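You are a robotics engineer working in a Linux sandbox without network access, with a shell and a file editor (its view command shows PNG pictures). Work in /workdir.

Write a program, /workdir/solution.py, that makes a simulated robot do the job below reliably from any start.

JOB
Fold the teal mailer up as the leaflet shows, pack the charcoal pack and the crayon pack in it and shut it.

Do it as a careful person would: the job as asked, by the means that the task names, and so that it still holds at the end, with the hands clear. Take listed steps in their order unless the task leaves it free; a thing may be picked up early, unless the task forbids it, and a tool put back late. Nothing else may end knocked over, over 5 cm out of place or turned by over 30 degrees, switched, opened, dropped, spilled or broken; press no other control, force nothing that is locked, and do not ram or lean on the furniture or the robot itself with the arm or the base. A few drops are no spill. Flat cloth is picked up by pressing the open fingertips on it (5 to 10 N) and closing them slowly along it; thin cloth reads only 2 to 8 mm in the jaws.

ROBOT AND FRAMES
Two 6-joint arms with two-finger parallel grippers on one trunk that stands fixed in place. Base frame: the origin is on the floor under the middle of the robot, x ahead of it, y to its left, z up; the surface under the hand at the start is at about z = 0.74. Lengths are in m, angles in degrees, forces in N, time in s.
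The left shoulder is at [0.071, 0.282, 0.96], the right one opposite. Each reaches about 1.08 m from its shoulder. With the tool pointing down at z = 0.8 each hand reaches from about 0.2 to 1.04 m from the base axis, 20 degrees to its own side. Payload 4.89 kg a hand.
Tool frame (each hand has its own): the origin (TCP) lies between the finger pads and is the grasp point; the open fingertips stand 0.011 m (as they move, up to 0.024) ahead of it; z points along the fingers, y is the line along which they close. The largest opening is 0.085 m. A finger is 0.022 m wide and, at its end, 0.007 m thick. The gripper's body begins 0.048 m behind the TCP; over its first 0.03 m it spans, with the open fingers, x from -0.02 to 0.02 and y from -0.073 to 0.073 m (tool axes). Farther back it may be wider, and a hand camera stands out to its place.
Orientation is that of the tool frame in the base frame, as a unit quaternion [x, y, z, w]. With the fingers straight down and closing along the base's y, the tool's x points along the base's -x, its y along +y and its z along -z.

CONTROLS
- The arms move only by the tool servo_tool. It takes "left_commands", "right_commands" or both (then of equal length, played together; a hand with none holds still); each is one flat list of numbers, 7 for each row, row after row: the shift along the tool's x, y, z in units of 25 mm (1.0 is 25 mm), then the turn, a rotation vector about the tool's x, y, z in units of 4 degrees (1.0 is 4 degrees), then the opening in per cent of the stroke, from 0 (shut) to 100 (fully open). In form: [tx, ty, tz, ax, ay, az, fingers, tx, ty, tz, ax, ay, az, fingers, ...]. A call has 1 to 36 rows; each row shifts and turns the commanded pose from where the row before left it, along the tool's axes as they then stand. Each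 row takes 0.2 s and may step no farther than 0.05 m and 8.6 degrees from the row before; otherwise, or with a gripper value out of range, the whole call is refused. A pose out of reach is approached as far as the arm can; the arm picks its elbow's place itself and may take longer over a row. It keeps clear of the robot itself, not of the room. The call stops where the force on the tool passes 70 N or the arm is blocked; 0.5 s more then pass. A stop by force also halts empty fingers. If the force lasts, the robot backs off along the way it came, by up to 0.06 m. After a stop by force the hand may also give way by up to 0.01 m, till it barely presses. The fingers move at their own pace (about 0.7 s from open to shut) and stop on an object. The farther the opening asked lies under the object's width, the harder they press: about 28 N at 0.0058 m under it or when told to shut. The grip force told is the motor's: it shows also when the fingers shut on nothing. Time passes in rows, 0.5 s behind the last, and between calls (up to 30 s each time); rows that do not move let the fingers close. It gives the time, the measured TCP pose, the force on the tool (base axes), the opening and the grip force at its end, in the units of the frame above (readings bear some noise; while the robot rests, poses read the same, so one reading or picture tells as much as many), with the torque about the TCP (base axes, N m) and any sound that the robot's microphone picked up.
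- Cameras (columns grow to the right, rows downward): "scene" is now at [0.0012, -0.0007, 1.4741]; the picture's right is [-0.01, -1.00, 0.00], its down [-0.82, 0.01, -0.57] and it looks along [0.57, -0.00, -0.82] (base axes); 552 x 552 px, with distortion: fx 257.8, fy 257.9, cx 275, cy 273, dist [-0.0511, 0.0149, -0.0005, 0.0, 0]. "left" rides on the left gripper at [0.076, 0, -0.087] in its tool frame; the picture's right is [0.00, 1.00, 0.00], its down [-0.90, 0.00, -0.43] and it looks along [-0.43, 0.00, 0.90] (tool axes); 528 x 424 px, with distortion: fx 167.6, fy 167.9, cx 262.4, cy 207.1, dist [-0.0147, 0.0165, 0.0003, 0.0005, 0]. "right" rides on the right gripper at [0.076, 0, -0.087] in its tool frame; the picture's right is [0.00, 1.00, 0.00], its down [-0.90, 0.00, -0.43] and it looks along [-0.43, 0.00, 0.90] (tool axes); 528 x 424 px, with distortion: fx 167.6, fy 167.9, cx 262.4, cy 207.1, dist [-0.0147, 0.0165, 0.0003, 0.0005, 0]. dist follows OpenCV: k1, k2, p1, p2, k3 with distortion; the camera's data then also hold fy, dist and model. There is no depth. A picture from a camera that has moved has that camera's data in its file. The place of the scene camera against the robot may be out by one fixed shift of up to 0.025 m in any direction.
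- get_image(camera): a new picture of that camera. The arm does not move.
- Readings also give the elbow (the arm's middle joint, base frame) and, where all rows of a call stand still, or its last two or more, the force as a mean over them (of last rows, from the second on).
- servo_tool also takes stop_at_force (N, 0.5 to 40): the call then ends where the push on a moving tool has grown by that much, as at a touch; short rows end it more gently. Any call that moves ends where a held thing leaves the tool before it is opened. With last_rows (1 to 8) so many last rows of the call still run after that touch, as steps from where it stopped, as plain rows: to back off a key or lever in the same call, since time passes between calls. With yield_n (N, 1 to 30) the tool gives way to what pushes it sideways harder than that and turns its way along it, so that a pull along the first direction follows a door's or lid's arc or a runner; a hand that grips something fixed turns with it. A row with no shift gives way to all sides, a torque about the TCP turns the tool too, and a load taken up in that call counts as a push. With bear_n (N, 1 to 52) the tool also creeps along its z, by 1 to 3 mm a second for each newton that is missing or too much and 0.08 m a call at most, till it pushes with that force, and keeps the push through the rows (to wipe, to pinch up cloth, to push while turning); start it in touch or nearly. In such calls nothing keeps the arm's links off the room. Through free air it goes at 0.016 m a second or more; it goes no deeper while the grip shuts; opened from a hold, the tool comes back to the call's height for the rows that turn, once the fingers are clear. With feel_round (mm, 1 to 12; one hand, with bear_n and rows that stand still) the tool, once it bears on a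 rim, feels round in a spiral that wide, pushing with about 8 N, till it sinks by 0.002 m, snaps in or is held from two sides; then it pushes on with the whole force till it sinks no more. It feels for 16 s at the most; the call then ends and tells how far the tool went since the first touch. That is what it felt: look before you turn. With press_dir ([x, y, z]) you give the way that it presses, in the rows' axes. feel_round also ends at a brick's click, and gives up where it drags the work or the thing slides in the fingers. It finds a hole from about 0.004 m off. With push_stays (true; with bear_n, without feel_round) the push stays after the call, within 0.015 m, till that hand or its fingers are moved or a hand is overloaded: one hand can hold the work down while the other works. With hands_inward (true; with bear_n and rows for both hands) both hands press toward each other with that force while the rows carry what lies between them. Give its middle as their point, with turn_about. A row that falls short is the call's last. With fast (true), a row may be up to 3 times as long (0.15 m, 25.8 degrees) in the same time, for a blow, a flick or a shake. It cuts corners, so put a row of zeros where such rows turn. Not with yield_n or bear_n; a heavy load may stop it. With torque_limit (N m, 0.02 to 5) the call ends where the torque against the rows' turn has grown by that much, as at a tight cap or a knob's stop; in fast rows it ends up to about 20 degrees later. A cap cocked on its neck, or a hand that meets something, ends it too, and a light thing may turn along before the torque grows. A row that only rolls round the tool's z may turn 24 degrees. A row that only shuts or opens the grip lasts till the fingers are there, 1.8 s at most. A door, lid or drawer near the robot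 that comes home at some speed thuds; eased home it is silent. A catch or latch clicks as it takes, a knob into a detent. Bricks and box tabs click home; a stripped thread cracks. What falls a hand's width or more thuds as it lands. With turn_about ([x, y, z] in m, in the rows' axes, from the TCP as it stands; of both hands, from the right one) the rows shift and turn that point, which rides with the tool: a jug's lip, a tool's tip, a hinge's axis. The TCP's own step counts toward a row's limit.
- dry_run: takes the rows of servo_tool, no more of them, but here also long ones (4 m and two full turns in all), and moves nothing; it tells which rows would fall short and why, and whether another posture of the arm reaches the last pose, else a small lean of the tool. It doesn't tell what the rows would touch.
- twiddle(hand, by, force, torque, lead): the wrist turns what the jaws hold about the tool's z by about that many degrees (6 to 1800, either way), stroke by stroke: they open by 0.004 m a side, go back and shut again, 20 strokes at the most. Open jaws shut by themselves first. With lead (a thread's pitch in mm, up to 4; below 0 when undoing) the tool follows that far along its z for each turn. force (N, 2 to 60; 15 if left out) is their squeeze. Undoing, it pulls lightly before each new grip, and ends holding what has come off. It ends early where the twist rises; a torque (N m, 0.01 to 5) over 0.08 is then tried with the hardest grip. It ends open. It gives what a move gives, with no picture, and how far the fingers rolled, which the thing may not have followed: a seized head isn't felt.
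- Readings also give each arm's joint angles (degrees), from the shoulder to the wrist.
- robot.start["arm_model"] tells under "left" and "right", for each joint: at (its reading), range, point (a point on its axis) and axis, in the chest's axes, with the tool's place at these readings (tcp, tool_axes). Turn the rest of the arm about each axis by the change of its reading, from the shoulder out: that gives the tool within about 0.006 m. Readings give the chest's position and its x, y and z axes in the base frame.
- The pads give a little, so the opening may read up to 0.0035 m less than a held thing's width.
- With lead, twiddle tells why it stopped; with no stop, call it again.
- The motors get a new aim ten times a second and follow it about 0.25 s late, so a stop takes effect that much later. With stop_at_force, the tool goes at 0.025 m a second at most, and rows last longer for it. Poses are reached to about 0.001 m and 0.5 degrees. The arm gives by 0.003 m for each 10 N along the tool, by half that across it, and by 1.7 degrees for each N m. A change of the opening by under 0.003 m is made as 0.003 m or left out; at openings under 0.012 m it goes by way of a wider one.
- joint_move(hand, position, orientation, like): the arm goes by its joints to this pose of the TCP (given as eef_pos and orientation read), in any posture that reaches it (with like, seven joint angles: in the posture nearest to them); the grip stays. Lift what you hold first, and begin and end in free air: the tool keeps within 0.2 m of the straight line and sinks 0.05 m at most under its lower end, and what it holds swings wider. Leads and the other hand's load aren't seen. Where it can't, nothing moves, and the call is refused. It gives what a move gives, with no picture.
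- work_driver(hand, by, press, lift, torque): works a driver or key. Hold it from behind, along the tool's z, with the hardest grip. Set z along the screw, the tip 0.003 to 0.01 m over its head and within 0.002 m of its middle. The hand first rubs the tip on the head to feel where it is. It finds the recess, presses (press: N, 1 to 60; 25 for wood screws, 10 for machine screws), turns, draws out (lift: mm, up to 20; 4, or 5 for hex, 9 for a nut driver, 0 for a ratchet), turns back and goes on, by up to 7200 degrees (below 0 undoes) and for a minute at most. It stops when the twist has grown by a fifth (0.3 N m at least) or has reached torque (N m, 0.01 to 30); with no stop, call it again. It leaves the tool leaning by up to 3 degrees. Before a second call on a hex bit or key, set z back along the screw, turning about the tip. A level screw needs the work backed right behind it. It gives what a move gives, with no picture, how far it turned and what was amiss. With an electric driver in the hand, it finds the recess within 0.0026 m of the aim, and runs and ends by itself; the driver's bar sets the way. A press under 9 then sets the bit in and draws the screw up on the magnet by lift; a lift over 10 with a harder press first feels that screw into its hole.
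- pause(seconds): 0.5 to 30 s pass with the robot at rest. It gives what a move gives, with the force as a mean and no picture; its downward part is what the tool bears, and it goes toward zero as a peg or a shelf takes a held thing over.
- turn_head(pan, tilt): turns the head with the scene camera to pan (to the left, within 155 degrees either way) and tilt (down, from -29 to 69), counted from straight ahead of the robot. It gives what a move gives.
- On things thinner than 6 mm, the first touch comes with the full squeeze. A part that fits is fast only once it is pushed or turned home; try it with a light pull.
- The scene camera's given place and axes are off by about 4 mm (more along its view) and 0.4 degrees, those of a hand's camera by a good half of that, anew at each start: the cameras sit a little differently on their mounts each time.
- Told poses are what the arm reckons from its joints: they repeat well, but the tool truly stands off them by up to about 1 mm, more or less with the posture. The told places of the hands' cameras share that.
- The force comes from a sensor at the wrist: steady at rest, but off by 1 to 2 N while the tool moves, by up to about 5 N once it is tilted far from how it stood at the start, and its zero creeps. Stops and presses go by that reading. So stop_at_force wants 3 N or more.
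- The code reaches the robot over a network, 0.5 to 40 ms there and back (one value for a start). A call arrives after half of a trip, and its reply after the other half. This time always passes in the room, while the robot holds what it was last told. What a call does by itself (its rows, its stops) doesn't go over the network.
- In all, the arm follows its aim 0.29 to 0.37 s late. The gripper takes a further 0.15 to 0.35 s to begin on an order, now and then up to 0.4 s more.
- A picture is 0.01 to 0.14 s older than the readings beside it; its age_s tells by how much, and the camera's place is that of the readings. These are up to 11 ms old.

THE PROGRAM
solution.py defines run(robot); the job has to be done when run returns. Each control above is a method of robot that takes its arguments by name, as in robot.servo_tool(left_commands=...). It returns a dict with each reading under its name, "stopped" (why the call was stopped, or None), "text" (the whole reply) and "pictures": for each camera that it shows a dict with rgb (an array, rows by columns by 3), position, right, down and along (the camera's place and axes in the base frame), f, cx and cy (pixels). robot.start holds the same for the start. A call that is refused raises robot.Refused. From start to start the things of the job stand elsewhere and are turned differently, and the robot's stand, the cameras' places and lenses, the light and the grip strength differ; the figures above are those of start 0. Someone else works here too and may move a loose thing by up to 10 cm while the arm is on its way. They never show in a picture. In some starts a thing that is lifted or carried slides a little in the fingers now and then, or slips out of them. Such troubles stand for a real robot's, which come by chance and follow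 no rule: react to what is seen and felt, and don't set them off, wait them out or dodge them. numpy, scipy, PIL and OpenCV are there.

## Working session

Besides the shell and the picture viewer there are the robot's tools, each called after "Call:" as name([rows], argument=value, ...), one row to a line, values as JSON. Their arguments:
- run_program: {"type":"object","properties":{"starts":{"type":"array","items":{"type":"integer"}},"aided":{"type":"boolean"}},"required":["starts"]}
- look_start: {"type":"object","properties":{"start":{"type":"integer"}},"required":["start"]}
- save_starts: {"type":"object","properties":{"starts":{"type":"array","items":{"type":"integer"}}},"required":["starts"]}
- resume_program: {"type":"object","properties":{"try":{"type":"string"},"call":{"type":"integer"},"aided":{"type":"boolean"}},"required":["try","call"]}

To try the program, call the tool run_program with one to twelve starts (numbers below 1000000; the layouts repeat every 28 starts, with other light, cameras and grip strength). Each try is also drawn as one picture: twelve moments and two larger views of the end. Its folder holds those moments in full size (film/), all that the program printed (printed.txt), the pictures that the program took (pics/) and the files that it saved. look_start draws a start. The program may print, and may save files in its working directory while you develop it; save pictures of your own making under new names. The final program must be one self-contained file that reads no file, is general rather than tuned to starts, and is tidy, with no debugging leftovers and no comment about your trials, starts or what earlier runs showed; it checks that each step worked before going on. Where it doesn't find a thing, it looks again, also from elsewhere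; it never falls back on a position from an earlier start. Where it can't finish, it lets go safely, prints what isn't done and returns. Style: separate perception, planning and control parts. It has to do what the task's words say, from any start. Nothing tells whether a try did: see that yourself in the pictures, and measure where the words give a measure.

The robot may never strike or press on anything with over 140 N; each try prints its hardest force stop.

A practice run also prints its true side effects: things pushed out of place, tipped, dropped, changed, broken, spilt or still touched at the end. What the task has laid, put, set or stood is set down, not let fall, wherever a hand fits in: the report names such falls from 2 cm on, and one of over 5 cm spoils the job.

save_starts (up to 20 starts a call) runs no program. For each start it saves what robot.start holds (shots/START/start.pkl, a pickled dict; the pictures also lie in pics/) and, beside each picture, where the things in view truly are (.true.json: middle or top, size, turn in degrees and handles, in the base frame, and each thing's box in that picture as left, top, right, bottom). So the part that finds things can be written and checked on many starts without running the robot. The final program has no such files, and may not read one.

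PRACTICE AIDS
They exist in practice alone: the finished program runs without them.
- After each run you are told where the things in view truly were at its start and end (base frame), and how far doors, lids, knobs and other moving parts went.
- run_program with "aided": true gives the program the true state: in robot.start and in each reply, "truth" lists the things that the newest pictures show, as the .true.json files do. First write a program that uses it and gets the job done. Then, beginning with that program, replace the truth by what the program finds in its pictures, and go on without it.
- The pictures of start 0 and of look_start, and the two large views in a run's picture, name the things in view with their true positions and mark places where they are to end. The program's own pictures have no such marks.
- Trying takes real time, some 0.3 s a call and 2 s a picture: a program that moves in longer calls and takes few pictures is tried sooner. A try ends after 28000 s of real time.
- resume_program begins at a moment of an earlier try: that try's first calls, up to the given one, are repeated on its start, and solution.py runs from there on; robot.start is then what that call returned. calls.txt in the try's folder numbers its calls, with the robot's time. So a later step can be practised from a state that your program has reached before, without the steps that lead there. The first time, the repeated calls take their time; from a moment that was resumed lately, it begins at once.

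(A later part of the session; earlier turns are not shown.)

Call:
run_program(starts=[1010,1015,140,141,142,143,144,145,146,147], aided=true)

```text
start 1010: the program ran to its end; ended at 608 s after 274 calls; force stops 0; side effects: none; picture: runs/072_start1010/film.png
truly, at the start (base frame, m): teal mailer middle [0.624, 0.071, 0.741], turned -57.0 degrees; charcoal pack middle [0.79, 0.397, 0.748], turned 35.0 degrees; teal mailer inside top [0.627, 0.074, 0.743], turned -57.0 degrees; crayon pack middle [0.74, -0.225, 0.748], turned 50.0 degrees; teal mailer right front ear middle [0.62, -0.078, 0.741], turned to -0.0 degrees (shut 90.0, open 0.0); teal mailer front wall middle [0.552, 0.025, 0.741], turned to 0.0 degrees (shut 90.0, open 0.0); teal mailer right outer wall middle [0.697, -0.042, 0.741], turned to -0.0 degrees (shut 90.0, open 0.0); teal mailer right wall top middle [0.716, -0.071, 0.741], turned to 0.0 degrees (shut 90.0, open 0.0); teal mailer left lid wing middle [0.704, 0.26, 0.741], turned to 0.0 degrees (shut 90.0, open 0.0); teal mailer right inner wall middle [0.734, -0.1, 0.741], turned to 0.0 degrees (shut 90.0, open 0.0); teal mailer left back ear middle [0.627, 0.221, 0.741], turned to 0.0 degrees (shut 90.0, open 0.0); teal mailer left inner wall middle [0.513, 0.243, 0.741], turned to 0.0 degrees (shut 90.0, open 0.0); teal mailer left wall top middle [0.532, 0.214, 0.741], turned to 0.0 degrees (shut 90.0, open 0.0); teal mailer left outer wall middle [0.551, 0.185, 0.741], turned to -0.0 degrees (shut 90.0, open 0.0); teal mailer right back ear middle [0.762, 0.013, 0.741], turned to 0.0 degrees (shut 90.0, open 0.0); teal mailer left front ear middle [0.486, 0.13, 0.741], turned to -0.0 degrees (shut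 90.0, open 0.0)
truly, at the end (base frame, m): teal mailer middle [0.615, -0.002, 0.741], turned -91.0 degrees; charcoal pack middle [0.615, 0.0, 0.751], turned -92.0 degrees; teal mailer inside top [0.619, -0.002, 0.743], turned -91.0 degrees; crayon pack middle [0.614, -0.004, 0.768], turned 89.0 degrees; teal mailer left wall top middle [0.617, 0.098, 0.804], turned to 94.0 degrees (shut 90.0, open 0.0); teal mailer right wall top middle [0.614, -0.102, 0.804], turned to 93.1 degrees (shut 90.0, open 0.0); teal mailer left outer wall middle [0.617, 0.102, 0.773], turned to 89.6 degrees (shut 90.0, open 0.0); teal mailer right back ear middle [0.643, -0.103, 0.771], turned to 89.5 degrees (shut 90.0, open 0.0); teal mailer right outer wall middle [0.613, -0.105, 0.773], turned to 89.6 degrees (shut 90.0, open 0.0); teal mailer left lid wing middle [0.617, 0.088, 0.779], turned to 94.0 degrees (shut 90.0, open 0.0); teal mailer left inner wall middle [0.616, 0.094, 0.773], turned to 85.4 degrees (shut 90.0, open 0.0); teal mailer right lid wing middle [0.615, -0.092, 0.779], turned to 94.1 degrees (shut 90.0, open 0.0); teal mailer right inner wall middle [0.614, -0.098, 0.773], turned to 86.3 degrees (shut 90.0, open 0.0); teal mailer right front ear middle [0.583, -0.102, 0.772], turned to 89.5 degrees (shut 90.0, open 0.0); teal mailer lid middle [0.615, -0.002, 0.802], turned to 91.3 degrees (shut 90.0, open 0.0); teal mailer back wall middle [0.668, -0.003, 0.773], turned to 91.2 degrees (shut 90.0, open 0.0)
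truly, parts that move: teal mailer right front ear turns from 90 (shut) to 0 (open) degrees: -0 at the start, -5.7 to 150.1 on the way, 89.5 at the end; teal mailer front wall turns from 90 (shut) to 0 (open) degrees: 0 at the start, -3.2 to 137.7 on the way, 89.2 at the end; teal mailer right outer wall turns from 90 (shut) to 0 (open) degrees: -0 at the start, -0 to 90 on the way, 89.6 at the end; teal mailer right wall top turns from 90 (shut) to 0 (open) degrees: 0 at the start, 0 to 95 on the way, 93.1 at the end; teal mailer left lid wing turns from 90 (shut) to 0 (open) degrees: 0 at the start, 0 to 162.6 on the way, 94 at the end; teal mailer right inner wall turns from 90 (shut) to 0 (open) degrees: 0 at the start, 0 to 110.5 on the way, 86.3 at the end; teal mailer left back ear turns from 90 (shut) to 0 (open) degrees: 0 at the start, -35.7 to 146.3 on the way, 89.5 at the end; teal mailer left inner wall turns from 90 (shut) to 0 (open) degrees: 0 at the start, 0 to 100.7 on the way, 85.4 at the end
The mailer is folded, packed and shut.

start 1015: the program ran to its end; ended at 596 s after 269 calls; force stops 0; side effects: none; picture: runs/072_start1015/film.png
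truly, at the start (base frame, m): teal mailer middle [0.511, 0.014, 0.741], turned -82.0 degrees; charcoal pack middle [0.752, 0.243, 0.748], turned -69.0 degrees; teal mailer inside top [0.515, 0.014, 0.743], turned -82.0 degrees; crayon pack middle [0.649, -0.223, 0.748], turned -169.0 degrees; teal mailer left inner wall middle [0.483, 0.216, 0.741], turned to 0.0 degrees (shut 90.0, open 0.0); teal mailer left wall top middle [0.488, 0.182, 0.741], turned to 0.0 degrees (shut 90.0, open 0.0); teal mailer left back ear middle [0.577, 0.148, 0.741], turned to 0.0 degrees (shut 90.0, open 0.0); teal mailer left outer wall middle [0.493, 0.148, 0.741], turned to -0.0 degrees (shut 90.0, open 0.0); teal mailer left lid wing middle [0.663, 0.151, 0.741], turned to 0.0 degrees (shut 90.0, open 0.0); teal mailer left front ear middle [0.411, 0.125, 0.741], turned to -0.0 degrees (shut 90.0, open 0.0); teal mailer right inner wall middle [0.539, -0.188, 0.741], turned to 0.0 degrees (shut 90.0, open 0.0); teal mailer right wall top middle [0.535, -0.154, 0.741], turned to 0.0 degrees (shut 90.0, open 0.0); teal mailer back wall middle [0.596, 0.026, 0.741], turned to -0.0 degrees (shut 90.0, open 0.0); teal mailer right outer wall middle [0.53, -0.12, 0.741], turned to -0.0 degrees (shut 90.0, open 0.0); teal mailer right front ear middle [0.445, -0.12, 0.741], turned to -0.0 degrees (shut 90.0, open 0.0); teal mailer lid middle [0.679, 0.037, 0.741], turned to -0.0 degrees (shut 90.0, open 0.0)
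truly, at the end (base frame, m): teal mailer middle [0.555, 0.001, 0.741], turned -88.0 degrees; charcoal pack middle [0.554, 0.0, 0.751], turned -87.0 degrees; teal mailer inside top [0.559, 0.001, 0.743], turned -88.0 degrees; crayon pack middle [0.555, -0.001, 0.768], turned -88.0 degrees; teal mailer right wall top middle [0.559, -0.099, 0.804], turned to 92.5 degrees (shut 90.0, open 0.0); teal mailer left wall top middle [0.551, 0.101, 0.804], turned to 93.1 degrees (shut 90.0, open 0.0); teal mailer right outer wall middle [0.559, -0.103, 0.773], turned to 89.6 degrees (shut 90.0, open 0.0); teal mailer right back ear middle [0.589, -0.098, 0.771], turned to 89.5 degrees (shut 90.0, open 0.0); teal mailer left outer wall middle [0.551, 0.104, 0.773], turned to 89.6 degrees (shut 90.0, open 0.0); teal mailer right lid wing middle [0.56, -0.089, 0.779], turned to 94.0 degrees (shut 90.0, open 0.0); teal mailer right inner wall middle [0.559, -0.095, 0.773], turned to 86.9 degrees (shut 90.0, open 0.0); teal mailer left lid wing middle [0.552, 0.091, 0.779], turned to 94.9 degrees (shut 90.0, open 0.0); teal mailer left inner wall middle [0.551, 0.097, 0.773], turned to 86.2 degrees (shut 90.0, open 0.0); teal mailer right front ear middle [0.528, -0.1, 0.772], turned to 89.5 degrees (shut 90.0, open 0.0); teal mailer lid middle [0.555, 0.001, 0.802], turned to 91.3 degrees (shut 90.0, open 0.0); teal mailer back wall middle [0.608, 0.003, 0.773], turned to 91.2 degrees (shut 90.0, open 0.0)
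truly, parts that move: teal mailer left inner wall turns from 90 (shut) to 0 (open) degrees: 0 at the start, 0 to 110.2 on the way, 86.2 at the end; teal mailer left wall top turns from 90 (shut) to 0 (open) degrees: 0 at the start, 0 to 99 on the way, 93.1 at the end; teal mailer left back ear turns from 90 (shut) to 0 (open) degrees: 0 at the start, -36.5 to 144.4 on the way, 89.5 at the end; teal mailer left outer wall turns from 90 (shut) to 0 (open) degrees: -0 at the start, -0.1 to 90.4 on the way, 89.6 at the end; teal mailer left lid wing turns from 90 (shut) to 0 (open) degrees: 0 at the start, 0 to 163.7 on the way, 94.9 at the end; teal mailer left front ear turns from 90 (shut) to 0 (open) degrees: -0 at the start, -6.2 to 148.6 on the way, 89.5 at the end; teal mailer right inner wall turns from 90 (shut) to 0 (open) degrees: 0 at the start, 0 to 110.4 on the way, 86.9 at the end; teal mailer right wall top turns from 90 (shut) to 0 (open) degrees: 0 at the start, 0 to 94.3 on the way, 92.5 at the end
The mailer is folded, packed and shut.

start 140: the program ran to its end; ended at 588 s after 259 calls; force stops 0; side effects: none; picture: runs/072_start140/film.png
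truly, at the start (base frame, m): teal mailer middle [0.58, -0.016, 0.741], turned -84.0 degrees; charcoal pack middle [0.652, 0.329, 0.748], turned 64.0 degrees; teal mailer inside top [0.584, -0.016, 0.743], turned -84.0 degrees; crayon pack middle [0.484, -0.329, 0.748], turned 147.0 degrees; teal mailer right wall top middle [0.598, -0.185, 0.741], turned to 0.0 degrees (shut 90.0, open 0.0); teal mailer right inner wall middle [0.602, -0.219, 0.741], turned to 0.0 degrees (shut 90.0, open 0.0); teal mailer right outer wall middle [0.595, -0.15, 0.741], turned to -0.0 degrees (shut 90.0, open 0.0); teal mailer right front ear middle [0.51, -0.148, 0.741], turned to -0.0 degrees (shut 90.0, open 0.0); teal mailer right back ear middle [0.677, -0.13, 0.741], turned to 0.0 degrees (shut 90.0, open 0.0); teal mailer front wall middle [0.496, -0.025, 0.741], turned to 0.0 degrees (shut 90.0, open 0.0); teal mailer right lid wing middle [0.761, -0.113, 0.741], turned to 0.0 degrees (shut 90.0, open 0.0); teal mailer back wall middle [0.666, -0.007, 0.741], turned to -0.0 degrees (shut 90.0, open 0.0); teal mailer left inner wall middle [0.559, 0.187, 0.741], turned to 0.0 degrees (shut 90.0, open 0.0); teal mailer left lid wing middle [0.737, 0.116, 0.741], turned to 0.0 degrees (shut 90.0, open 0.0); teal mailer left back ear middle [0.651, 0.116, 0.741], turned to 0.0 degrees (shut 90.0, open 0.0); teal mailer left wall top middle [0.563, 0.153, 0.741], turned to 0.0 degrees (shut 90.0, open 0.0)
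truly, at the end (base frame, m): teal mailer middle [0.55, 0.005, 0.741], turned -89.0 degrees; charcoal pack middle [0.548, 0.004, 0.751], turned -89.0 degrees; teal mailer inside top [0.554, 0.005, 0.743], turned -89.0 degrees; teal mailer left wall top middle [0.549, 0.105, 0.804], turned to 93.1 degrees (shut 90.0, open 0.0); teal mailer right wall top middle [0.551, -0.096, 0.804], turned to 93.4 degrees (shut 90.0, open 0.0); teal mailer left outer wall middle [0.549, 0.108, 0.773], turned to 89.6 degrees (shut 90.0, open 0.0); teal mailer right back ear middle [0.58, -0.095, 0.771], turned to 89.5 degrees (shut 90.0, open 0.0); teal mailer right outer wall middle [0.551, -0.099, 0.773], turned to 89.6 degrees (shut 90.0, open 0.0); teal mailer left lid wing middle [0.55, 0.095, 0.779], turned to 93.4 degrees (shut 90.0, open 0.0); teal mailer left inner wall middle [0.549, 0.101, 0.773], turned to 86.3 degrees (shut 90.0, open 0.0); teal mailer right lid wing middle [0.552, -0.086, 0.779], turned to 92.5 degrees (shut 90.0, open 0.0); teal mailer right inner wall middle [0.551, -0.092, 0.773], turned to 86.0 degrees (shut 90.0, open 0.0); teal mailer right front ear middle [0.52, -0.096, 0.772], turned to 89.5 degrees (shut 90.0, open 0.0); teal mailer lid middle [0.55, 0.005, 0.802], turned to 91.3 degrees (shut 90.0, open 0.0); teal mailer back wall middle [0.603, 0.005, 0.773], turned to 91.2 degrees (shut 90.0, open 0.0); teal mailer tuck flap middle [0.498, 0.004, 0.772], turned to 88.3 degrees (shut 90.0, open 0.0)
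truly, parts that move: teal mailer right wall top turns from 90 (shut) to 0 (open) degrees: 0 at the start, 0 to 93.9 on the way, 93.4 at the end; teal mailer right inner wall turns from 90 (shut) to 0 (open) degrees: 0 at the start, 0 to 109.7 on the way, 86 at the end; teal mailer right outer wall turns from 90 (shut) to 0 (open) degrees: -0 at the start, -0 to 90 on the way, 89.6 at the end; teal mailer right front ear turns from 90 (shut) to 0 (open) degrees: -0 at the start, -5.8 to 148.8 on the way, 89.5 at the end; teal mailer right back ear turns from 90 (shut) to 0 (open) degrees: 0 at the start, -39 to 146.1 on the way, 89.5 at the end; teal mailer front wall turns from 90 (shut) to 0 (open) degrees: 0 at the start, -3.2 to 137.7 on the way, 89.2 at the end; teal mailer right lid wing turns from 90 (shut) to 0 (open) degrees: 0 at the start, 0 to 159.9 on the way, 92.5 at the end; teal mailer back wall turns from 90 (shut) to 0 (open) degrees: -0 at the start, -0.5 to 151.8 on the way, 91.2 at the end
The mailer is folded, packed and shut.

start 141: the program ran to its end; ended at 613 s after 280 calls; force stops 0; side effects: none; picture: runs/072_start141/film.png
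truly, at the start (base frame, m): teal mailer middle [0.692, 0.167, 0.741], turned -157.0 degrees; charcoal pack middle [0.704, 0.512, 0.748], turned -69.0 degrees; teal mailer inside top [0.694, 0.164, 0.743], turned -157.0 degrees; crayon pack middle [0.573, -0.203, 0.748], turned -119.0 degrees; teal mailer right lid wing middle [0.652, -0.034, 0.741], turned to 0.0 degrees (shut 90.0, open 0.0); teal mailer right back ear middle [0.611, 0.041, 0.741], turned to 0.0 degrees (shut 90.0, open 0.0); teal mailer tuck flap middle [0.79, -0.062, 0.741], turned to -0.0 degrees (shut 90.0, open 0.0); teal mailer lid middle [0.758, 0.011, 0.741], turned to -0.0 degrees (shut 90.0, open 0.0); teal mailer right inner wall middle [0.504, 0.087, 0.741], turned to -0.0 degrees (shut 90.0, open 0.0); teal mailer right wall top middle [0.536, 0.101, 0.741], turned to -0.0 degrees (shut 90.0, open 0.0); teal mailer right outer wall middle [0.568, 0.114, 0.741], turned to -0.0 degrees (shut 90.0, open 0.0); teal mailer right front ear middle [0.545, 0.196, 0.741], turned to -0.0 degrees (shut 90.0, open 0.0); teal mailer back wall middle [0.726, 0.088, 0.741], turned to -0.0 degrees (shut 90.0, open 0.0); teal mailer front wall middle [0.659, 0.246, 0.741], turned to 0.0 degrees (shut 90.0, open 0.0); teal mailer left lid wing middle [0.864, 0.056, 0.741], turned to 0.0 degrees (shut 90.0, open 0.0); teal mailer left front ear middle [0.773, 0.293, 0.741], turned to -0.0 degrees (shut 90.0, open 0.0)
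truly, at the end (base frame, m): teal mailer middle [0.612, 0.001, 0.741], turned -91.0 degrees; charcoal pack middle [0.611, 0.001, 0.751], turned -91.0 degrees; teal mailer inside top [0.616, 0.001, 0.743], turned -91.0 degrees; teal mailer left wall top middle [0.613, 0.101, 0.804], turned to 92.9 degrees (shut 90.0, open 0.0); teal mailer right wall top middle [0.61, -0.099, 0.804], turned to 92.9 degrees (shut 90.0, open 0.0); teal mailer left outer wall middle [0.613, 0.105, 0.773], turned to 89.6 degrees (shut 90.0, open 0.0); teal mailer right back ear middle [0.64, -0.099, 0.771], turned to 89.5 degrees (shut 90.0, open 0.0); teal mailer left lid wing middle [0.614, 0.091, 0.779], turned to 94.7 degrees (shut 90.0, open 0.0); teal mailer right outer wall middle [0.61, -0.102, 0.773], turned to 89.6 degrees (shut 90.0, open 0.0); teal mailer left inner wall middle [0.613, 0.098, 0.773], turned to 86.4 degrees (shut 90.0, open 0.0); teal mailer right lid wing middle [0.612, -0.09, 0.779], turned to 91.4 degrees (shut 90.0, open 0.0); teal mailer right inner wall middle [0.61, -0.095, 0.773], turned to 86.4 degrees (shut 90.0, open 0.0); teal mailer right front ear middle [0.58, -0.099, 0.772], turned to 89.5 degrees (shut 90.0, open 0.0); teal mailer lid middle [0.612, 0.001, 0.802], turned to 91.3 degrees (shut 90.0, open 0.0); teal mailer back wall middle [0.665, 0.0, 0.773], turned to 91.2 degrees (shut 90.0, open 0.0); teal mailer tuck flap middle [0.56, 0.002, 0.772], turned to 88.3 degrees (shut 90.0, open 0.0)
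truly, parts that move: teal mailer right lid wing turns from 90 (shut) to 0 (open) degrees: 0 at the start, -0.1 to 158.3 on the way, 91.4 at the end; teal mailer right back ear turns from 90 (shut) to 0 (open) degrees: 0 at the start, -37.4 to 144.3 on the way, 89.5 at the end; teal mailer tuck flap turns from 90 (shut) to 0 (open) degrees: -0 at the start, -0.3 to 131.3 on the way, 88.3 at the end; teal mailer lid turns from 90 (shut) to 0 (open) degrees: -0 at the start, -65.5 to 91.4 on the way, 91.3 at the end; teal mailer right inner wall turns from 90 (shut) to 0 (open) degrees: -0 at the start, -0 to 110.9 on the way, 86.4 at the end; teal mailer right wall top turns from 90 (shut) to 0 (open) degrees: -0 at the start, -0 to 93.5 on the way, 92.9 at the end; teal mailer right outer wall turns from 90 (shut) to 0 (open) degrees: -0 at the start, -0 to 90 on the way, 89.6 at the end; teal mailer right front ear turns from 90 (shut) to 0 (open) degrees: -0 at the start, -4.6 to 148.9 on the way, 89.5 at the end
The mailer is folded, packed and shut.

start 142: the program ran to its end; ended at 613 s after 275 calls; force stops 0; side effects: none; picture: runs/072_start142/film.png
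truly, at the start (base frame, m): teal mailer middle [0.624, 0.071, 0.741], turned -57.0 degrees; charcoal pack middle [0.79, 0.397, 0.748], turned 35.0 degrees; teal mailer inside top [0.627, 0.074, 0.743], turned -57.0 degrees; crayon pack middle [0.74, -0.225, 0.748], turned 50.0 degrees; teal mailer left back ear middle [0.627, 0.221, 0.741], turned to 0.0 degrees (shut 90.0, open 0.0); teal mailer left lid wing middle [0.704, 0.26, 0.741], turned to 0.0 degrees (shut 90.0, open 0.0); teal mailer left inner wall middle [0.513, 0.243, 0.741], turned to 0.0 degrees (shut 90.0, open 0.0); teal mailer left wall top middle [0.532, 0.214, 0.741], turned to 0.0 degrees (shut 90.0, open 0.0); teal mailer left outer wall middle [0.551, 0.185, 0.741], turned to -0.0 degrees (shut 90.0, open 0.0); teal mailer right front ear middle [0.62, -0.078, 0.741], turned to -0.0 degrees (shut 90.0, open 0.0); teal mailer right inner wall middle [0.734, -0.1, 0.741], turned to 0.0 degrees (shut 90.0, open 0.0); teal mailer right wall top middle [0.716, -0.071, 0.741], turned to 0.0 degrees (shut 90.0, open 0.0); teal mailer right outer wall middle [0.697, -0.042, 0.741], turned to -0.0 degrees (shut 90.0, open 0.0); teal mailer back wall middle [0.696, 0.118, 0.741], turned to -0.0 degrees (shut 90.0, open 0.0); teal mailer left front ear middle [0.486, 0.13, 0.741], turned to -0.0 degrees (shut 90.0, open 0.0); teal mailer lid middle [0.766, 0.163, 0.741], turned to -0.0 degrees (shut 90.0, open 0.0)
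truly, at the end (base frame, m): teal mailer middle [0.606, -0.002, 0.741], turned -91.0 degrees; charcoal pack middle [0.605, 0.0, 0.751], turned -91.0 degrees; teal mailer inside top [0.61, -0.002, 0.743], turned -91.0 degrees; crayon pack middle [0.603, -0.003, 0.768], turned 89.0 degrees; teal mailer left wall top middle [0.607, 0.098, 0.804], turned to 92.6 degrees (shut 90.0, open 0.0); teal mailer right wall top middle [0.605, -0.102, 0.805], turned to 90.1 degrees (shut 90.0, open 0.0); teal mailer left outer wall middle [0.607, 0.102, 0.773], turned to 89.6 degrees (shut 90.0, open 0.0); teal mailer right back ear middle [0.634, -0.102, 0.771], turned to 89.5 degrees (shut 90.0, open 0.0); teal mailer right outer wall middle [0.605, -0.105, 0.773], turned to 89.6 degrees (shut 90.0, open 0.0); teal mailer left lid wing middle [0.608, 0.089, 0.779], turned to 93.9 degrees (shut 90.0, open 0.0); teal mailer left inner wall middle [0.607, 0.094, 0.773], turned to 86.7 degrees (shut 90.0, open 0.0); teal mailer right lid wing middle [0.606, -0.092, 0.779], turned to 93.9 degrees (shut 90.0, open 0.0); teal mailer right inner wall middle [0.605, -0.098, 0.774], turned to 89.3 degrees (shut 90.0, open 0.0); teal mailer right front ear middle [0.574, -0.102, 0.772], turned to 89.5 degrees (shut 90.0, open 0.0); teal mailer lid middle [0.606, -0.002, 0.802], turned to 91.3 degrees (shut 90.0, open 0.0); teal mailer back wall middle [0.659, -0.003, 0.773], turned to 91.2 degrees (shut 90.0, open 0.0)
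truly, parts that move: teal mailer left back ear turns from 90 (shut) to 0 (open) degrees: 0 at the start, -36.4 to 146.6 on the way, 89.5 at the end; teal mailer left lid wing turns from 90 (shut) to 0 (open) degrees: 0 at the start, 0 to 162.3 on the way, 93.9 at the end; teal mailer left inner wall turns from 90 (shut) to 0 (open) degrees: 0 at the start, 0 to 108.1 on the way, 86.7 at the end; teal mailer left wall top turns from 90 (shut) to 0 (open) degrees: 0 at the start, 0 to 98.8 on the way, 92.6 at the end; teal mailer left outer wall turns from 90 (shut) to 0 (open) degrees: -0 at the start, -0.2 to 90.2 on the way, 89.6 at the end; teal mailer right front ear turns from 90 (shut) to 0 (open) degrees: -0 at the start, -5.2 to 154.1 on the way, 89.5 at the end; teal mailer right inner wall turns from 90 (shut) to 0 (open) degrees: 0 at the start, 0 to 108.8 on the way, 89.3 at the end; teal mailer right wall top turns from 90 (shut) to 0 (open) degrees: 0 at the start, 0 to 91.4 on the way, 90.1 at the end
The mailer is folded, packed and shut.

start 143: the program ran to its end; ended at 587 s after 262 calls; force stops 0; side effects: none; picture: runs/072_start143/film.png
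truly, at the start (base frame, m): teal mailer middle [0.518, 0.051, 0.741], turned -111.0 degrees; charcoal pack middle [0.752, 0.331, 0.748], turned 136.0 degrees; teal mailer inside top [0.521, 0.049, 0.743], turned -111.0 degrees; crayon pack middle [0.701, -0.296, 0.748], turned -14.0 degrees; teal mailer right back ear middle [0.551, -0.095, 0.741], turned to 0.0 degrees (shut 90.0, open 0.0); teal mailer right inner wall middle [0.444, -0.139, 0.741], turned to 0.0 degrees (shut 90.0, open 0.0); teal mailer right wall top middle [0.456, -0.108, 0.741], turned to 0.0 degrees (shut 90.0, open 0.0); teal mailer right lid wing middle [0.634, -0.118, 0.741], turned to 0.0 degrees (shut 90.0, open 0.0); teal mailer right outer wall middle [0.469, -0.075, 0.741], turned to -0.0 degrees (shut 90.0, open 0.0); teal mailer left inner wall middle [0.592, 0.241, 0.741], turned to 0.0 degrees (shut 90.0, open 0.0); teal mailer left wall top middle [0.579, 0.209, 0.741], turned to 0.0 degrees (shut 90.0, open 0.0); teal mailer right front ear middle [0.394, -0.034, 0.741], turned to -0.0 degrees (shut 90.0, open 0.0); teal mailer back wall middle [0.598, 0.02, 0.741], turned to -0.0 degrees (shut 90.0, open 0.0); teal mailer left front ear middle [0.484, 0.197, 0.741], turned to -0.0 degrees (shut 90.0, open 0.0); teal mailer left outer wall middle [0.567, 0.177, 0.741], turned to -0.0 degrees (shut 90.0, open 0.0); teal mailer lid middle [0.676, -0.011, 0.741], turned to -0.0 degrees (shut 90.0, open 0.0)
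truly, at the end (base frame, m): teal mailer middle [0.558, 0.0, 0.741], turned -89.0 degrees; charcoal pack middle [0.557, -0.001, 0.751], turned 90.0 degrees; teal mailer inside top [0.562, 0.0, 0.743], turned -89.0 degrees; crayon pack middle [0.558, -0.002, 0.768], turned 91.0 degrees; teal mailer left wall top middle [0.556, 0.1, 0.804], turned to 93.2 degrees (shut 90.0, open 0.0); teal mailer right wall top middle [0.559, -0.1, 0.804], turned to 92.7 degrees (shut 90.0, open 0.0); teal mailer left outer wall middle [0.556, 0.103, 0.773], turned to 89.6 degrees (shut 90.0, open 0.0); teal mailer right back ear middle [0.588, -0.1, 0.771], turned to 89.5 degrees (shut 90.0, open 0.0); teal mailer right outer wall middle [0.559, -0.104, 0.773], turned to 89.6 degrees (shut 90.0, open 0.0); teal mailer left lid wing middle [0.558, 0.09, 0.779], turned to 95.4 degrees (shut 90.0, open 0.0); teal mailer left inner wall middle [0.556, 0.096, 0.773], turned to 86.1 degrees (shut 90.0, open 0.0); teal mailer right lid wing middle [0.56, -0.09, 0.779], turned to 95.5 degrees (shut 90.0, open 0.0); teal mailer right inner wall middle [0.559, -0.097, 0.773], turned to 86.6 degrees (shut 90.0, open 0.0); teal mailer right front ear middle [0.528, -0.101, 0.772], turned to 89.5 degrees (shut 90.0, open 0.0); teal mailer lid middle [0.558, 0.0, 0.802], turned to 91.3 degrees (shut 90.0, open 0.0); teal mailer back wall middle [0.611, 0.0, 0.773], turned to 91.2 degrees (shut 90.0, open 0.0)
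truly, parts that move: teal mailer right back ear turns from 90 (shut) to 0 (open) degrees: 0 at the start, -35.6 to 148.3 on the way, 89.5 at the end; teal mailer right inner wall turns from 90 (shut) to 0 (open) degrees: 0 at the start, 0 to 110.1 on the way, 86.6 at the end; teal mailer right wall top turns from 90 (shut) to 0 (open) degrees: 0 at the start, 0 to 94.2 on the way, 92.7 at the end; teal mailer right lid wing turns from 90 (shut) to 0 (open) degrees: 0 at the start, 0 to 164.9 on the way, 95.5 at the end; teal mailer right outer wall turns from 90 (shut) to 0 (open) degrees: -0 at the start, -0 to 90.3 on the way, 89.6 at the end; teal mailer left inner wall turns from 90 (shut) to 0 (open) degrees: 0 at the start, 0 to 110.3 on the way, 86.1 at the end; teal mailer left wall top turns from 90 (shut) to 0 (open) degrees: 0 at the start, 0 to 98.8 on the way, 93.2 at the end; teal mailer right front ear turns from 90 (shut) to 0 (open) degrees: -0 at the start, -4.6 to 151.3 on the way, 89.5 at the end
The mailer is folded, packed and shut.

start 144: the program ran to its end; ended at 602 s after 267 calls; force stops 0; side effects: none; picture: runs/072_start144/film.png
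truly, at the start (base frame, m): teal mailer middle [0.594, 0.039, 0.741], turned -58.0 degrees; charcoal pack middle [0.676, 0.392, 0.748], turned 90.0 degrees; teal mailer inside top [0.597, 0.041, 0.743], turned -58.0 degrees; crayon pack middle [0.793, -0.286, 0.748], turned -63.0 degrees; teal mailer right front ear middle [0.589, -0.111, 0.741], turned to -0.0 degrees (shut 90.0, open 0.0); teal mailer right inner wall middle [0.703, -0.133, 0.741], turned to 0.0 degrees (shut 90.0, open 0.0); teal mailer right wall top middle [0.685, -0.104, 0.741], turned to 0.0 degrees (shut 90.0, open 0.0); teal mailer right outer wall middle [0.666, -0.075, 0.741], turned to -0.0 degrees (shut 90.0, open 0.0); teal mailer left lid wing middle [0.675, 0.227, 0.741], turned to 0.0 degrees (shut 90.0, open 0.0); teal mailer left back ear middle [0.598, 0.189, 0.741], turned to 0.0 degrees (shut 90.0, open 0.0); teal mailer front wall middle [0.522, -0.007, 0.741], turned to 0.0 degrees (shut 90.0, open 0.0); teal mailer lid middle [0.737, 0.13, 0.741], turned to -0.0 degrees (shut 90.0, open 0.0); teal mailer right back ear middle [0.731, -0.02, 0.741], turned to 0.0 degrees (shut 90.0, open 0.0); teal mailer tuck flap middle [0.804, 0.173, 0.741], turned to -0.0 degrees (shut 90.0, open 0.0); teal mailer back wall middle [0.666, 0.085, 0.741], turned to -0.0 degrees (shut 90.0, open 0.0); teal mailer left outer wall middle [0.521, 0.153, 0.741], turned to -0.0 degrees (shut 90.0, open 0.0)
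truly, at the end (base frame, m): teal mailer middle [0.559, -0.002, 0.741], turned -91.0 degrees; charcoal pack middle [0.558, -0.004, 0.751], turned 88.0 degrees; teal mailer inside top [0.563, -0.002, 0.743], turned -91.0 degrees; crayon pack middle [0.558, -0.003, 0.768], turned 89.0 degrees; teal mailer left wall top middle [0.561, 0.098, 0.804], turned to 92.7 degrees (shut 90.0, open 0.0); teal mailer right wall top middle [0.557, -0.102, 0.804], turned to 92.3 degrees (shut 90.0, open 0.0); teal mailer left outer wall middle [0.561, 0.102, 0.773], turned to 89.6 degrees (shut 90.0, open 0.0); teal mailer right back ear middle [0.586, -0.103, 0.771], turned to 89.5 degrees (shut 90.0, open 0.0); teal mailer right outer wall middle [0.557, -0.105, 0.773], turned to 89.6 degrees (shut 90.0, open 0.0); teal mailer left lid wing middle [0.562, 0.088, 0.779], turned to 94.4 degrees (shut 90.0, open 0.0); teal mailer left inner wall middle [0.561, 0.094, 0.773], turned to 86.7 degrees (shut 90.0, open 0.0); teal mailer right lid wing middle [0.558, -0.093, 0.779], turned to 93.2 degrees (shut 90.0, open 0.0); teal mailer right inner wall middle [0.557, -0.098, 0.773], turned to 87.1 degrees (shut 90.0, open 0.0); teal mailer right front ear middle [0.526, -0.101, 0.772], turned to 89.5 degrees (shut 90.0, open 0.0); teal mailer lid middle [0.559, -0.002, 0.802], turned to 91.3 degrees (shut 90.0, open 0.0); teal mailer back wall middle [0.612, -0.003, 0.773], turned to 91.2 degrees (shut 90.0, open 0.0)
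truly, parts that move: teal mailer right front ear turns from 90 (shut) to 0 (open) degrees: -0 at the start, -5.4 to 151.6 on the way, 89.5 at the end; teal mailer right inner wall turns from 90 (shut) to 0 (open) degrees: 0 at the start, 0 to 109.8 on the way, 87.1 at the end; teal mailer right wall top turns from 90 (shut) to 0 (open) degrees: 0 at the start, 0 to 94.4 on the way, 92.3 at the end; teal mailer right outer wall turns from 90 (shut) to 0 (open) degrees: -0 at the start, -0 to 90 on the way, 89.6 at the end; teal mailer left lid wing turns from 90 (shut) to 0 (open) degrees: 0 at the start, 0 to 162.9 on the way, 94.4 at the end; teal mailer left back ear turns from 90 (shut) to 0 (open) degrees: 0 at the start, -36 to 147.4 on the way, 89.5 at the end; teal mailer front wall turns from 90 (shut) to 0 (open) degrees: 0 at the start, -3.2 to 137.5 on the way, 89.2 at the end; teal mailer lid turns from 90 (shut) to 0 (open) degrees: -0 at the start, -65.3 to 91.3 on the way, 91.3 at the end
The mailer is folded, packed and shut.

start 145: the program ran to its end; ended at 590 s after 274 calls; force stops 0; side effects: none; picture: runs/072_start145/film.png
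truly, at the start (base frame, m): teal mailer middle [0.565, 0.088, 0.741], turned -112.0 degrees; charcoal pack middle [0.514, 0.426, 0.748], turned -49.0 degrees; teal mailer inside top [0.568, 0.087, 0.743], turned -112.0 degrees; crayon pack middle [0.541, -0.288, 0.748], turned 161.0 degrees; teal mailer left inner wall middle [0.64, 0.278, 0.741], turned to 0.0 degrees (shut 90.0, open 0.0); teal mailer left wall top middle [0.627, 0.246, 0.741], turned to 0.0 degrees (shut 90.0, open 0.0); teal mailer left front ear middle [0.532, 0.234, 0.741], turned to -0.0 degrees (shut 90.0, open 0.0); teal mailer left outer wall middle [0.614, 0.214, 0.741], turned to -0.0 degrees (shut 90.0, open 0.0); teal mailer right wall top middle [0.502, -0.07, 0.741], turned to 0.0 degrees (shut 90.0, open 0.0); teal mailer right inner wall middle [0.49, -0.101, 0.741], turned to 0.0 degrees (shut 90.0, open 0.0); teal mailer right back ear middle [0.597, -0.058, 0.741], turned to 0.0 degrees (shut 90.0, open 0.0); teal mailer right outer wall middle [0.515, -0.037, 0.741], turned to -0.0 degrees (shut 90.0, open 0.0); teal mailer right lid wing middle [0.68, -0.081, 0.741], turned to 0.0 degrees (shut 90.0, open 0.0); teal mailer right front ear middle [0.441, 0.004, 0.741], turned to -0.0 degrees (shut 90.0, open 0.0); teal mailer left back ear middle [0.688, 0.172, 0.741], turned to 0.0 degrees (shut 90.0, open 0.0); teal mailer back wall middle [0.644, 0.057, 0.741], turned to -0.0 degrees (shut 90.0, open 0.0)
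truly, at the end (base frame, m): teal mailer middle [0.55, -0.004, 0.741], turned -91.0 degrees; charcoal pack middle [0.551, -0.006, 0.751], turned -91.0 degrees; teal mailer inside top [0.554, -0.004, 0.743], turned -91.0 degrees; teal mailer left wall top middle [0.552, 0.096, 0.804], turned to 93.2 degrees (shut 90.0, open 0.0); teal mailer right wall top middle [0.548, -0.104, 0.804], turned to 92.3 degrees (shut 90.0, open 0.0); teal mailer left outer wall middle [0.552, 0.099, 0.773], turned to 89.6 degrees (shut 90.0, open 0.0); teal mailer right back ear middle [0.577, -0.105, 0.771], turned to 89.5 degrees (shut 90.0, open 0.0); teal mailer right outer wall middle [0.548, -0.108, 0.773], turned to 89.6 degrees (shut 90.0, open 0.0); teal mailer left lid wing middle [0.552, 0.086, 0.779], turned to 94.3 degrees (shut 90.0, open 0.0); teal mailer left inner wall middle [0.551, 0.092, 0.773], turned to 86.2 degrees (shut 90.0, open 0.0); teal mailer right lid wing middle [0.549, -0.094, 0.779], turned to 94.1 degrees (shut 90.0, open 0.0); teal mailer right inner wall middle [0.548, -0.1, 0.773], turned to 87.1 degrees (shut 90.0, open 0.0); teal mailer right front ear middle [0.517, -0.104, 0.772], turned to 89.5 degrees (shut 90.0, open 0.0); teal mailer lid middle [0.55, -0.004, 0.802], turned to 91.3 degrees (shut 90.0, open 0.0); teal mailer back wall middle [0.603, -0.005, 0.773], turned to 91.2 degrees (shut 90.0, open 0.0); teal mailer tuck flap middle [0.498, -0.003, 0.772], turned to 88.3 degrees (shut 90.0, open 0.0)
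truly, parts that move: teal mailer left inner wall turns from 90 (shut) to 0 (open) degrees: 0 at the start, 0 to 109.8 on the way, 86.2 at the end; teal mailer left wall top turns from 90 (shut) to 0 (open) degrees: 0 at the start, 0 to 98.7 on the way, 93.2 at the end; teal mailer left front ear turns from 90 (shut) to 0 (open) degrees: -0 at the start, -6.1 to 149.6 on the way, 89.5 at the end; teal mailer left outer wall turns from 90 (shut) to 0 (open) degrees: -0 at the start, -0.2 to 90.4 on the way, 89.6 at the end; teal mailer right wall top turns from 90 (shut) to 0 (open) degrees: 0 at the start, 0 to 94.3 on the way, 92.3 at the end; teal mailer right inner wall turns from 90 (shut) to 0 (open) degrees: 0 at the start, 0 to 109.5 on the way, 87.1 at the end; teal mailer right back ear turns from 90 (shut) to 0 (open) degrees: 0 at the start, -36.8 to 149.7 on the way, 89.5 at the end; teal mailer right outer wall turns from 90 (shut) to 0 (open) degrees: -0 at the start, -0 to 90.2 on the way, 89.6 at the end
The mailer is folded, packed and shut.

start 146: the program ran to its end; ended at 569 s after 262 calls; force stops 0; side effects: none; picture: runs/072_start146/film.png
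truly, at the start (base frame, m): teal mailer middle [0.707, 0.002, 0.741], turned -113.0 degrees; charcoal pack middle [0.747, 0.355, 0.748], turned -131.0 degrees; teal mailer inside top [0.711, 0.0, 0.743], turned -113.0 degrees; crayon pack middle [0.665, -0.341, 0.748], turned -179.0 degrees; teal mailer right inner wall middle [0.628, -0.186, 0.741], turned to 0.0 degrees (shut 90.0, open 0.0); teal mailer right wall top middle [0.641, -0.155, 0.741], turned to 0.0 degrees (shut 90.0, open 0.0); teal mailer left front ear middle [0.677, 0.148, 0.741], turned to -0.0 degrees (shut 90.0, open 0.0); teal mailer right front ear middle [0.581, -0.08, 0.741], turned to -0.0 degrees (shut 90.0, open 0.0); teal mailer right outer wall middle [0.655, -0.123, 0.741], turned to -0.0 degrees (shut 90.0, open 0.0); teal mailer left inner wall middle [0.786, 0.19, 0.741], turned to 0.0 degrees (shut 90.0, open 0.0); teal mailer left wall top middle [0.773, 0.158, 0.741], turned to 0.0 degrees (shut 90.0, open 0.0); teal mailer right back ear middle [0.736, -0.145, 0.741], turned to 0.0 degrees (shut 90.0, open 0.0); teal mailer front wall middle [0.628, 0.035, 0.741], turned to 0.0 degrees (shut 90.0, open 0.0); teal mailer left outer wall middle [0.759, 0.126, 0.741], turned to -0.0 degrees (shut 90.0, open 0.0); teal mailer right lid wing middle [0.819, -0.17, 0.741], turned to 0.0 degrees (shut 90.0, open 0.0)
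truly, at the end (base frame, m): teal mailer middle [0.666, -0.004, 0.741], turned -92.0 degrees; charcoal pack middle [0.666, -0.004, 0.751], turned 88.0 degrees; teal mailer inside top [0.67, -0.004, 0.743], turned -92.0 degrees; crayon pack middle [0.666, -0.003, 0.768], turned -93.0 degrees; teal mailer left wall top middle [0.669, 0.096, 0.804], turned to 93.4 degrees (shut 90.0, open 0.0); teal mailer right wall top middle [0.663, -0.104, 0.804], turned to 92.2 degrees (shut 90.0, open 0.0); teal mailer left outer wall middle [0.669, 0.099, 0.773], turned to 89.6 degrees (shut 90.0, open 0.0); teal mailer right back ear middle [0.692, -0.105, 0.771], turned to 89.5 degrees (shut 90.0, open 0.0); teal mailer right outer wall middle [0.663, -0.108, 0.773], turned to 89.6 degrees (shut 90.0, open 0.0); teal mailer left lid wing middle [0.67, 0.086, 0.779], turned to 94.1 degrees (shut 90.0, open 0.0); teal mailer left inner wall middle [0.669, 0.092, 0.773], turned to 86.0 degrees (shut 90.0, open 0.0); teal mailer right lid wing middle [0.664, -0.095, 0.779], turned to 92.6 degrees (shut 90.0, open 0.0); teal mailer right inner wall middle [0.663, -0.101, 0.773], turned to 87.2 degrees (shut 90.0, open 0.0); teal mailer right front ear middle [0.632, -0.103, 0.772], turned to 89.5 degrees (shut 90.0, open 0.0); teal mailer lid middle [0.666, -0.004, 0.802], turned to 91.4 degrees (shut 90.0, open 0.0); teal mailer back wall middle [0.719, -0.006, 0.773], turned to 91.1 degrees (shut 90.0, open 0.0)
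truly, parts that move: teal mailer right inner wall turns from 90 (shut) to 0 (open) degrees: 0 at the start, 0 to 110.8 on the way, 87.2 at the end; teal mailer right wall top turns from 90 (shut) to 0 (open) degrees: 0 at the start, 0 to 93 on the way, 92.2 at the end; teal mailer left front ear turns from 90 (shut) to 0 (open) degrees: -0 at the start, -7.4 to 146.7 on the way, 89.5 at the end; teal mailer right front ear turns from 90 (shut) to 0 (open) degrees: -0 at the start, -7.4 to 148.1 on the way, 89.5 at the end; teal mailer right outer wall turns from 90 (shut) to 0 (open) degrees: -0 at the start, -0 to 90.3 on the way, 89.6 at the end; teal mailer left inner wall turns from 90 (shut) to 0 (open) degrees: 0 at the start, 0 to 110.1 on the way, 86 at the end; teal mailer left wall top turns from 90 (shut) to 0 (open) degrees: 0 at the start, 0 to 98.5 on the way, 93.4 at the end; teal mailer right back ear turns from 90 (shut) to 0 (open) degrees: 0 at the start, -34 to 147.8 on the way, 89.5 at the end
The mailer is folded, packed and shut.

start 147: the program ran to its end; ended at 643 s after 302 calls; force stops 0; side effects: none; picture: runs/072_start147/film.png
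truly, at the start (base frame, m): teal mailer middle [0.511, 0.014, 0.741], turned -82.0 degrees; charcoal pack middle [0.752, 0.243, 0.748], turned -69.0 degrees; teal mailer inside top [0.515, 0.014, 0.743], turned -82.0 degrees; crayon pack middle [0.649, -0.223, 0.748], turned -169.0 degrees; teal mailer left lid wing middle [0.663, 0.151, 0.741], turned to 0.0 degrees (shut 90.0, open 0.0); teal mailer left back ear middle [0.577, 0.148, 0.741], turned to 0.0 degrees (shut 90.0, open 0.0); teal mailer left inner wall middle [0.483, 0.216, 0.741], turned to 0.0 degrees (shut 90.0, open 0.0); teal mailer left wall top middle [0.488, 0.182, 0.741], turned to 0.0 degrees (shut 90.0, open 0.0); teal mailer left outer wall middle [0.493, 0.148, 0.741], turned to -0.0 degrees (shut 90.0, open 0.0); teal mailer right inner wall middle [0.539, -0.188, 0.741], turned to 0.0 degrees (shut 90.0, open 0.0); teal mailer right wall top middle [0.535, -0.154, 0.741], turned to 0.0 degrees (shut 90.0, open 0.0); teal mailer lid middle [0.679, 0.037, 0.741], turned to -0.0 degrees (shut 90.0, open 0.0); teal mailer back wall middle [0.596, 0.026, 0.741], turned to -0.0 degrees (shut 90.0, open 0.0); teal mailer right back ear middle [0.612, -0.097, 0.741], turned to 0.0 degrees (shut 90.0, open 0.0); teal mailer right outer wall middle [0.53, -0.12, 0.741], turned to -0.0 degrees (shut 90.0, open 0.0); teal mailer tuck flap middle [0.759, 0.048, 0.741], turned to -0.0 degrees (shut 90.0, open 0.0)
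truly, at the end (base frame, m): teal mailer middle [0.55, -0.001, 0.741], turned -90.0 degrees; charcoal pack middle [0.55, 0.0, 0.751], turned -90.0 degrees; teal mailer inside top [0.554, -0.001, 0.743], turned -90.0 degrees; crayon pack middle [0.549, -0.001, 0.768], turned -90.0 degrees; teal mailer left wall top middle [0.55, 0.099, 0.804], turned to 93.4 degrees (shut 90.0, open 0.0); teal mailer right wall top middle [0.55, -0.101, 0.805], turned to 84.2 degrees (shut 90.0, open 0.0); teal mailer left outer wall middle [0.55, 0.102, 0.773], turned to 89.6 degrees (shut 90.0, open 0.0); teal mailer right back ear middle [0.58, -0.101, 0.771], turned to 89.5 degrees (shut 90.0, open 0.0); teal mailer right outer wall middle [0.55, -0.105, 0.773], turned to 89.6 degrees (shut 90.0, open 0.0); teal mailer left lid wing middle [0.551, 0.09, 0.779], turned to 93.0 degrees (shut 90.0, open 0.0); teal mailer left inner wall middle [0.55, 0.095, 0.773], turned to 85.9 degrees (shut 90.0, open 0.0); teal mailer right lid wing middle [0.551, -0.092, 0.779], turned to 91.9 degrees (shut 90.0, open 0.0); teal mailer right inner wall middle [0.55, -0.098, 0.774], turned to 95.1 degrees (shut 90.0, open 0.0); teal mailer right front ear middle [0.52, -0.101, 0.772], turned to 89.5 degrees (shut 90.0, open 0.0); teal mailer lid middle [0.55, -0.001, 0.802], turned to 91.3 degrees (shut 90.0, open 0.0); teal mailer back wall middle [0.604, -0.001, 0.773], turned to 91.2 degrees (shut 90.0, open 0.0)
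truly, parts that move: teal mailer left lid wing turns from 90 (shut) to 0 (open) degrees: 0 at the start, 0 to 160.8 on the way, 93 at the end; teal mailer left back ear turns from 90 (shut) to 0 (open) degrees: 0 at the start, -37.4 to 145.9 on the way, 89.5 at the end; teal mailer left inner wall turns from 90 (shut) to 0 (open) degrees: 0 at the start, 0 to 110.1 on the way, 85.9 at the end; teal mailer left wall top turns from 90 (shut) to 0 (open) degrees: 0 at the start, 0 to 98.4 on the way, 93.4 at the end; teal mailer left outer wall turns from 90 (shut) to 0 (open) degrees: -0 at the start, -0.2 to 90.4 on the way, 89.6 at the end; teal mailer right inner wall turns from 90 (shut) to 0 (open) degrees: 0 at the start, 0 to 110.3 on the way, 95.1 at the end; teal mailer right wall top turns from 90 (shut) to 0 (open) degrees: 0 at the start, 0 to 84.8 on the way, 84.2 at the end; teal mailer lid turns from 90 (shut) to 0 (open) degrees: -0 at the start, -66.8 to 91.3 on the way, 91.3 at the end
Backing off: the charcoal pack is not in the mailer yet (it is not between the jaws).
Backing off: the crayon pack is not in the mailer yet (it is not between the jaws).
The mailer is folded, packed and shut.
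```

```bash
cd /workdir; for d in runs/072_*; do echo == $d; grep -E "BAD|END" $d/log.txt; grep -E "make_side" $d/log.txt | grep -i click | cut -c1-200; done
```

```text
== runs/072_start1010
  END 11 cr off 3 true 2 tilt 0
  END 224 ch off 3 true 1 tilt 0
  END 230 ch off 1 true 1 tilt 0
  END 244 cr off 0 true 1 tilt 0
  END 250 cr off 2 true 0 tilt 0
148 331s make_side:20 R[100 25 21]F49w10 BW=87 RIW=96 RWT=84 |[-0.7 1.1 0.1]  click, click 
173 386s make_side:16 L[-100 23 24]F16w10 |[ 0.4 1. -0.1]  click, click 
== runs/072_start1015
  END 11 cr off 2 true 3 tilt 0
  END 218 ch off 0 true -2 tilt 0
  END 224 ch off 0 true -2 tilt 0
  END 238 cr off 0 true 2 tilt 0
  END 244 cr off 2 true 2 tilt 0
143 318s make_side:20 R[101 23 14]F55w10 BW=88 RIW=86 RWT=94 |[0.4 1.5 0.6]  click, click 
168 375s make_side:20 L[-100 23 15]F53w10 LIW=86 LWT=94 |[ 0.3 1.8 -0.3]  click, click 
== runs/072_start140
  END 207 ch off 0 true -1 tilt 0
  END 213 ch off 0 true -1 tilt 0
  END 227 cr off 0 true 1 tilt 0
  END 233 cr off 0 true 0 tilt 0
131 305s make_side:20 R[99 24 22]F48w10 BW=87 RIW=98 RWT=83 |[-1.1 1.7 0.3]  click, click 
156 362s make_side:16 L[-101 24 24]F13w10 LWT=81 |[-1.2 0.1 -0.2]  click, click 
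== runs/072_start141
  END 11 cr off 0 true 0 tilt 0
  END 229 ch off 0 true 0 tilt 0
  END 235 ch off 0 true 0 tilt 0
  END 249 cr off 0 true -1 tilt 0
  END 255 cr off 0 true -1 tilt 0
154 346s make_side:20 R[99 24 22]F49w10 BW=87 RIW=95 RWT=85 |[-0.7 2.5 0.5]  click, click 
179 400s make_side:20 L[-100 24 21]F49w10 LIW=96 LWT=84 |[-0.6 1.7 -0.6]  click, click 
== runs/072_start142
  END 11 cr off 4 true 3 tilt 0
  END 224 ch off 1 true 0 tilt 0
  END 230 ch off 1 true 0 tilt 0
  END 244 cr off 0 true 0 tilt 0
  END 250 cr off 0 true 0 tilt 0
149 332s make_side:20 R[100 24 17]F53w10 BW=88 RIW=89 RWT=91 |[0.7 1.3 0.2]  click, click 
174 390s make_side:20 L[-100 24 17]F48w10 LIW=87 LWT=94 |[ 0.1 1.7 -0.5]  click, click 
== runs/072_start143
  END 211 ch off 1 true -2 tilt 0
  END 217 ch off 0 true -2 tilt 1
  END 231 cr off 0 true 1 tilt 0
  END 237 cr off 1 true 2 tilt 0
136 311s make_side:20 R[100 24 15]F50w10 BW=88 RIW=86 RWT=94 |[0.1 2. 0.5]  click, click 
161 368s make_side:20 L[-100 23 14]F50w10 LIW=86 LWT=94 |[ 0.2 2.3 -0.3]  click, click 
== runs/072_start144
  END 216 ch off 0 true -3 tilt 0
  END 222 ch off -2 true -2 tilt 0
  END 236 cr off 1 true 0 tilt 0
  END 242 cr off 2 true 1 tilt 0
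141 321s make_side:20 R[100 23 14]F53w10 BW=88 RIW=86 RWT=94 |[-0. 1.6 0.2]  click, click 
166 378s make_side:20 L[-99 23 15]F51w10 LIW=86 LWT=94 |[ 0.5 1.7 -0.4]  click, click 
== runs/072_start145
  END 11 cr off 3 true -2 tilt 0
  END 223 ch off 1 true -3 tilt 0
  END 229 ch off -1 true -3 tilt 1
  END 243 cr off 2 true 1 tilt 0
  END 249 cr off 4 true 2 tilt 0
148 324s make_side:20 R[101 23 14]F51w10 BW=88 RIW=86 RWT=94 |[0.8 0.9 0.6]  click, click 
173 379s make_side:20 L[-99 23 16]F51w10 LIW=86 LWT=94 |[ 0.8 1.5 -0. ]  click, click 
== runs/072_start146
  END 211 ch off 0 true 1 tilt 0
  END 217 ch off 1 true -1 tilt 0
  END 231 cr off 0 true 0 tilt 0
  END 237 cr off 2 true 0 tilt 0
136 307s make_side:20 R[100 24 17]F49w10 BW=88 RIW=93 RWT=87 |[-0.2 1.1 0.6]  click, click 
161 362s make_side:20 L[-99 24 18]F50w10 LIW=90 LWT=90 |[ 1.6 2.6 -0.7]  click, click 
== runs/072_start147
  END 11 cr off 0 true 3 tilt 0
  END 218 ch off 0 true -2 tilt 0
  END 238 ch off 0 true 0 tilt 0
  END 244 ch off 1 true 0 tilt 0
  END 258 cr off 0 true 0 tilt 0
  END 270 cr off 0 true -1 tilt 0
  END 276 cr off 0 true -1 tilt 1
144 318s make_side:21 R[101 24 19]F1w18 BW=88 RIW=95 RWT=85 |[-0.9 1.7 0.4]  click, click 
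168 373s make_side:20 L[-99 24 22]F48w10 LIW=100 LWT=81 |[ 0.8 1.5 -0.1]  click, click 
```

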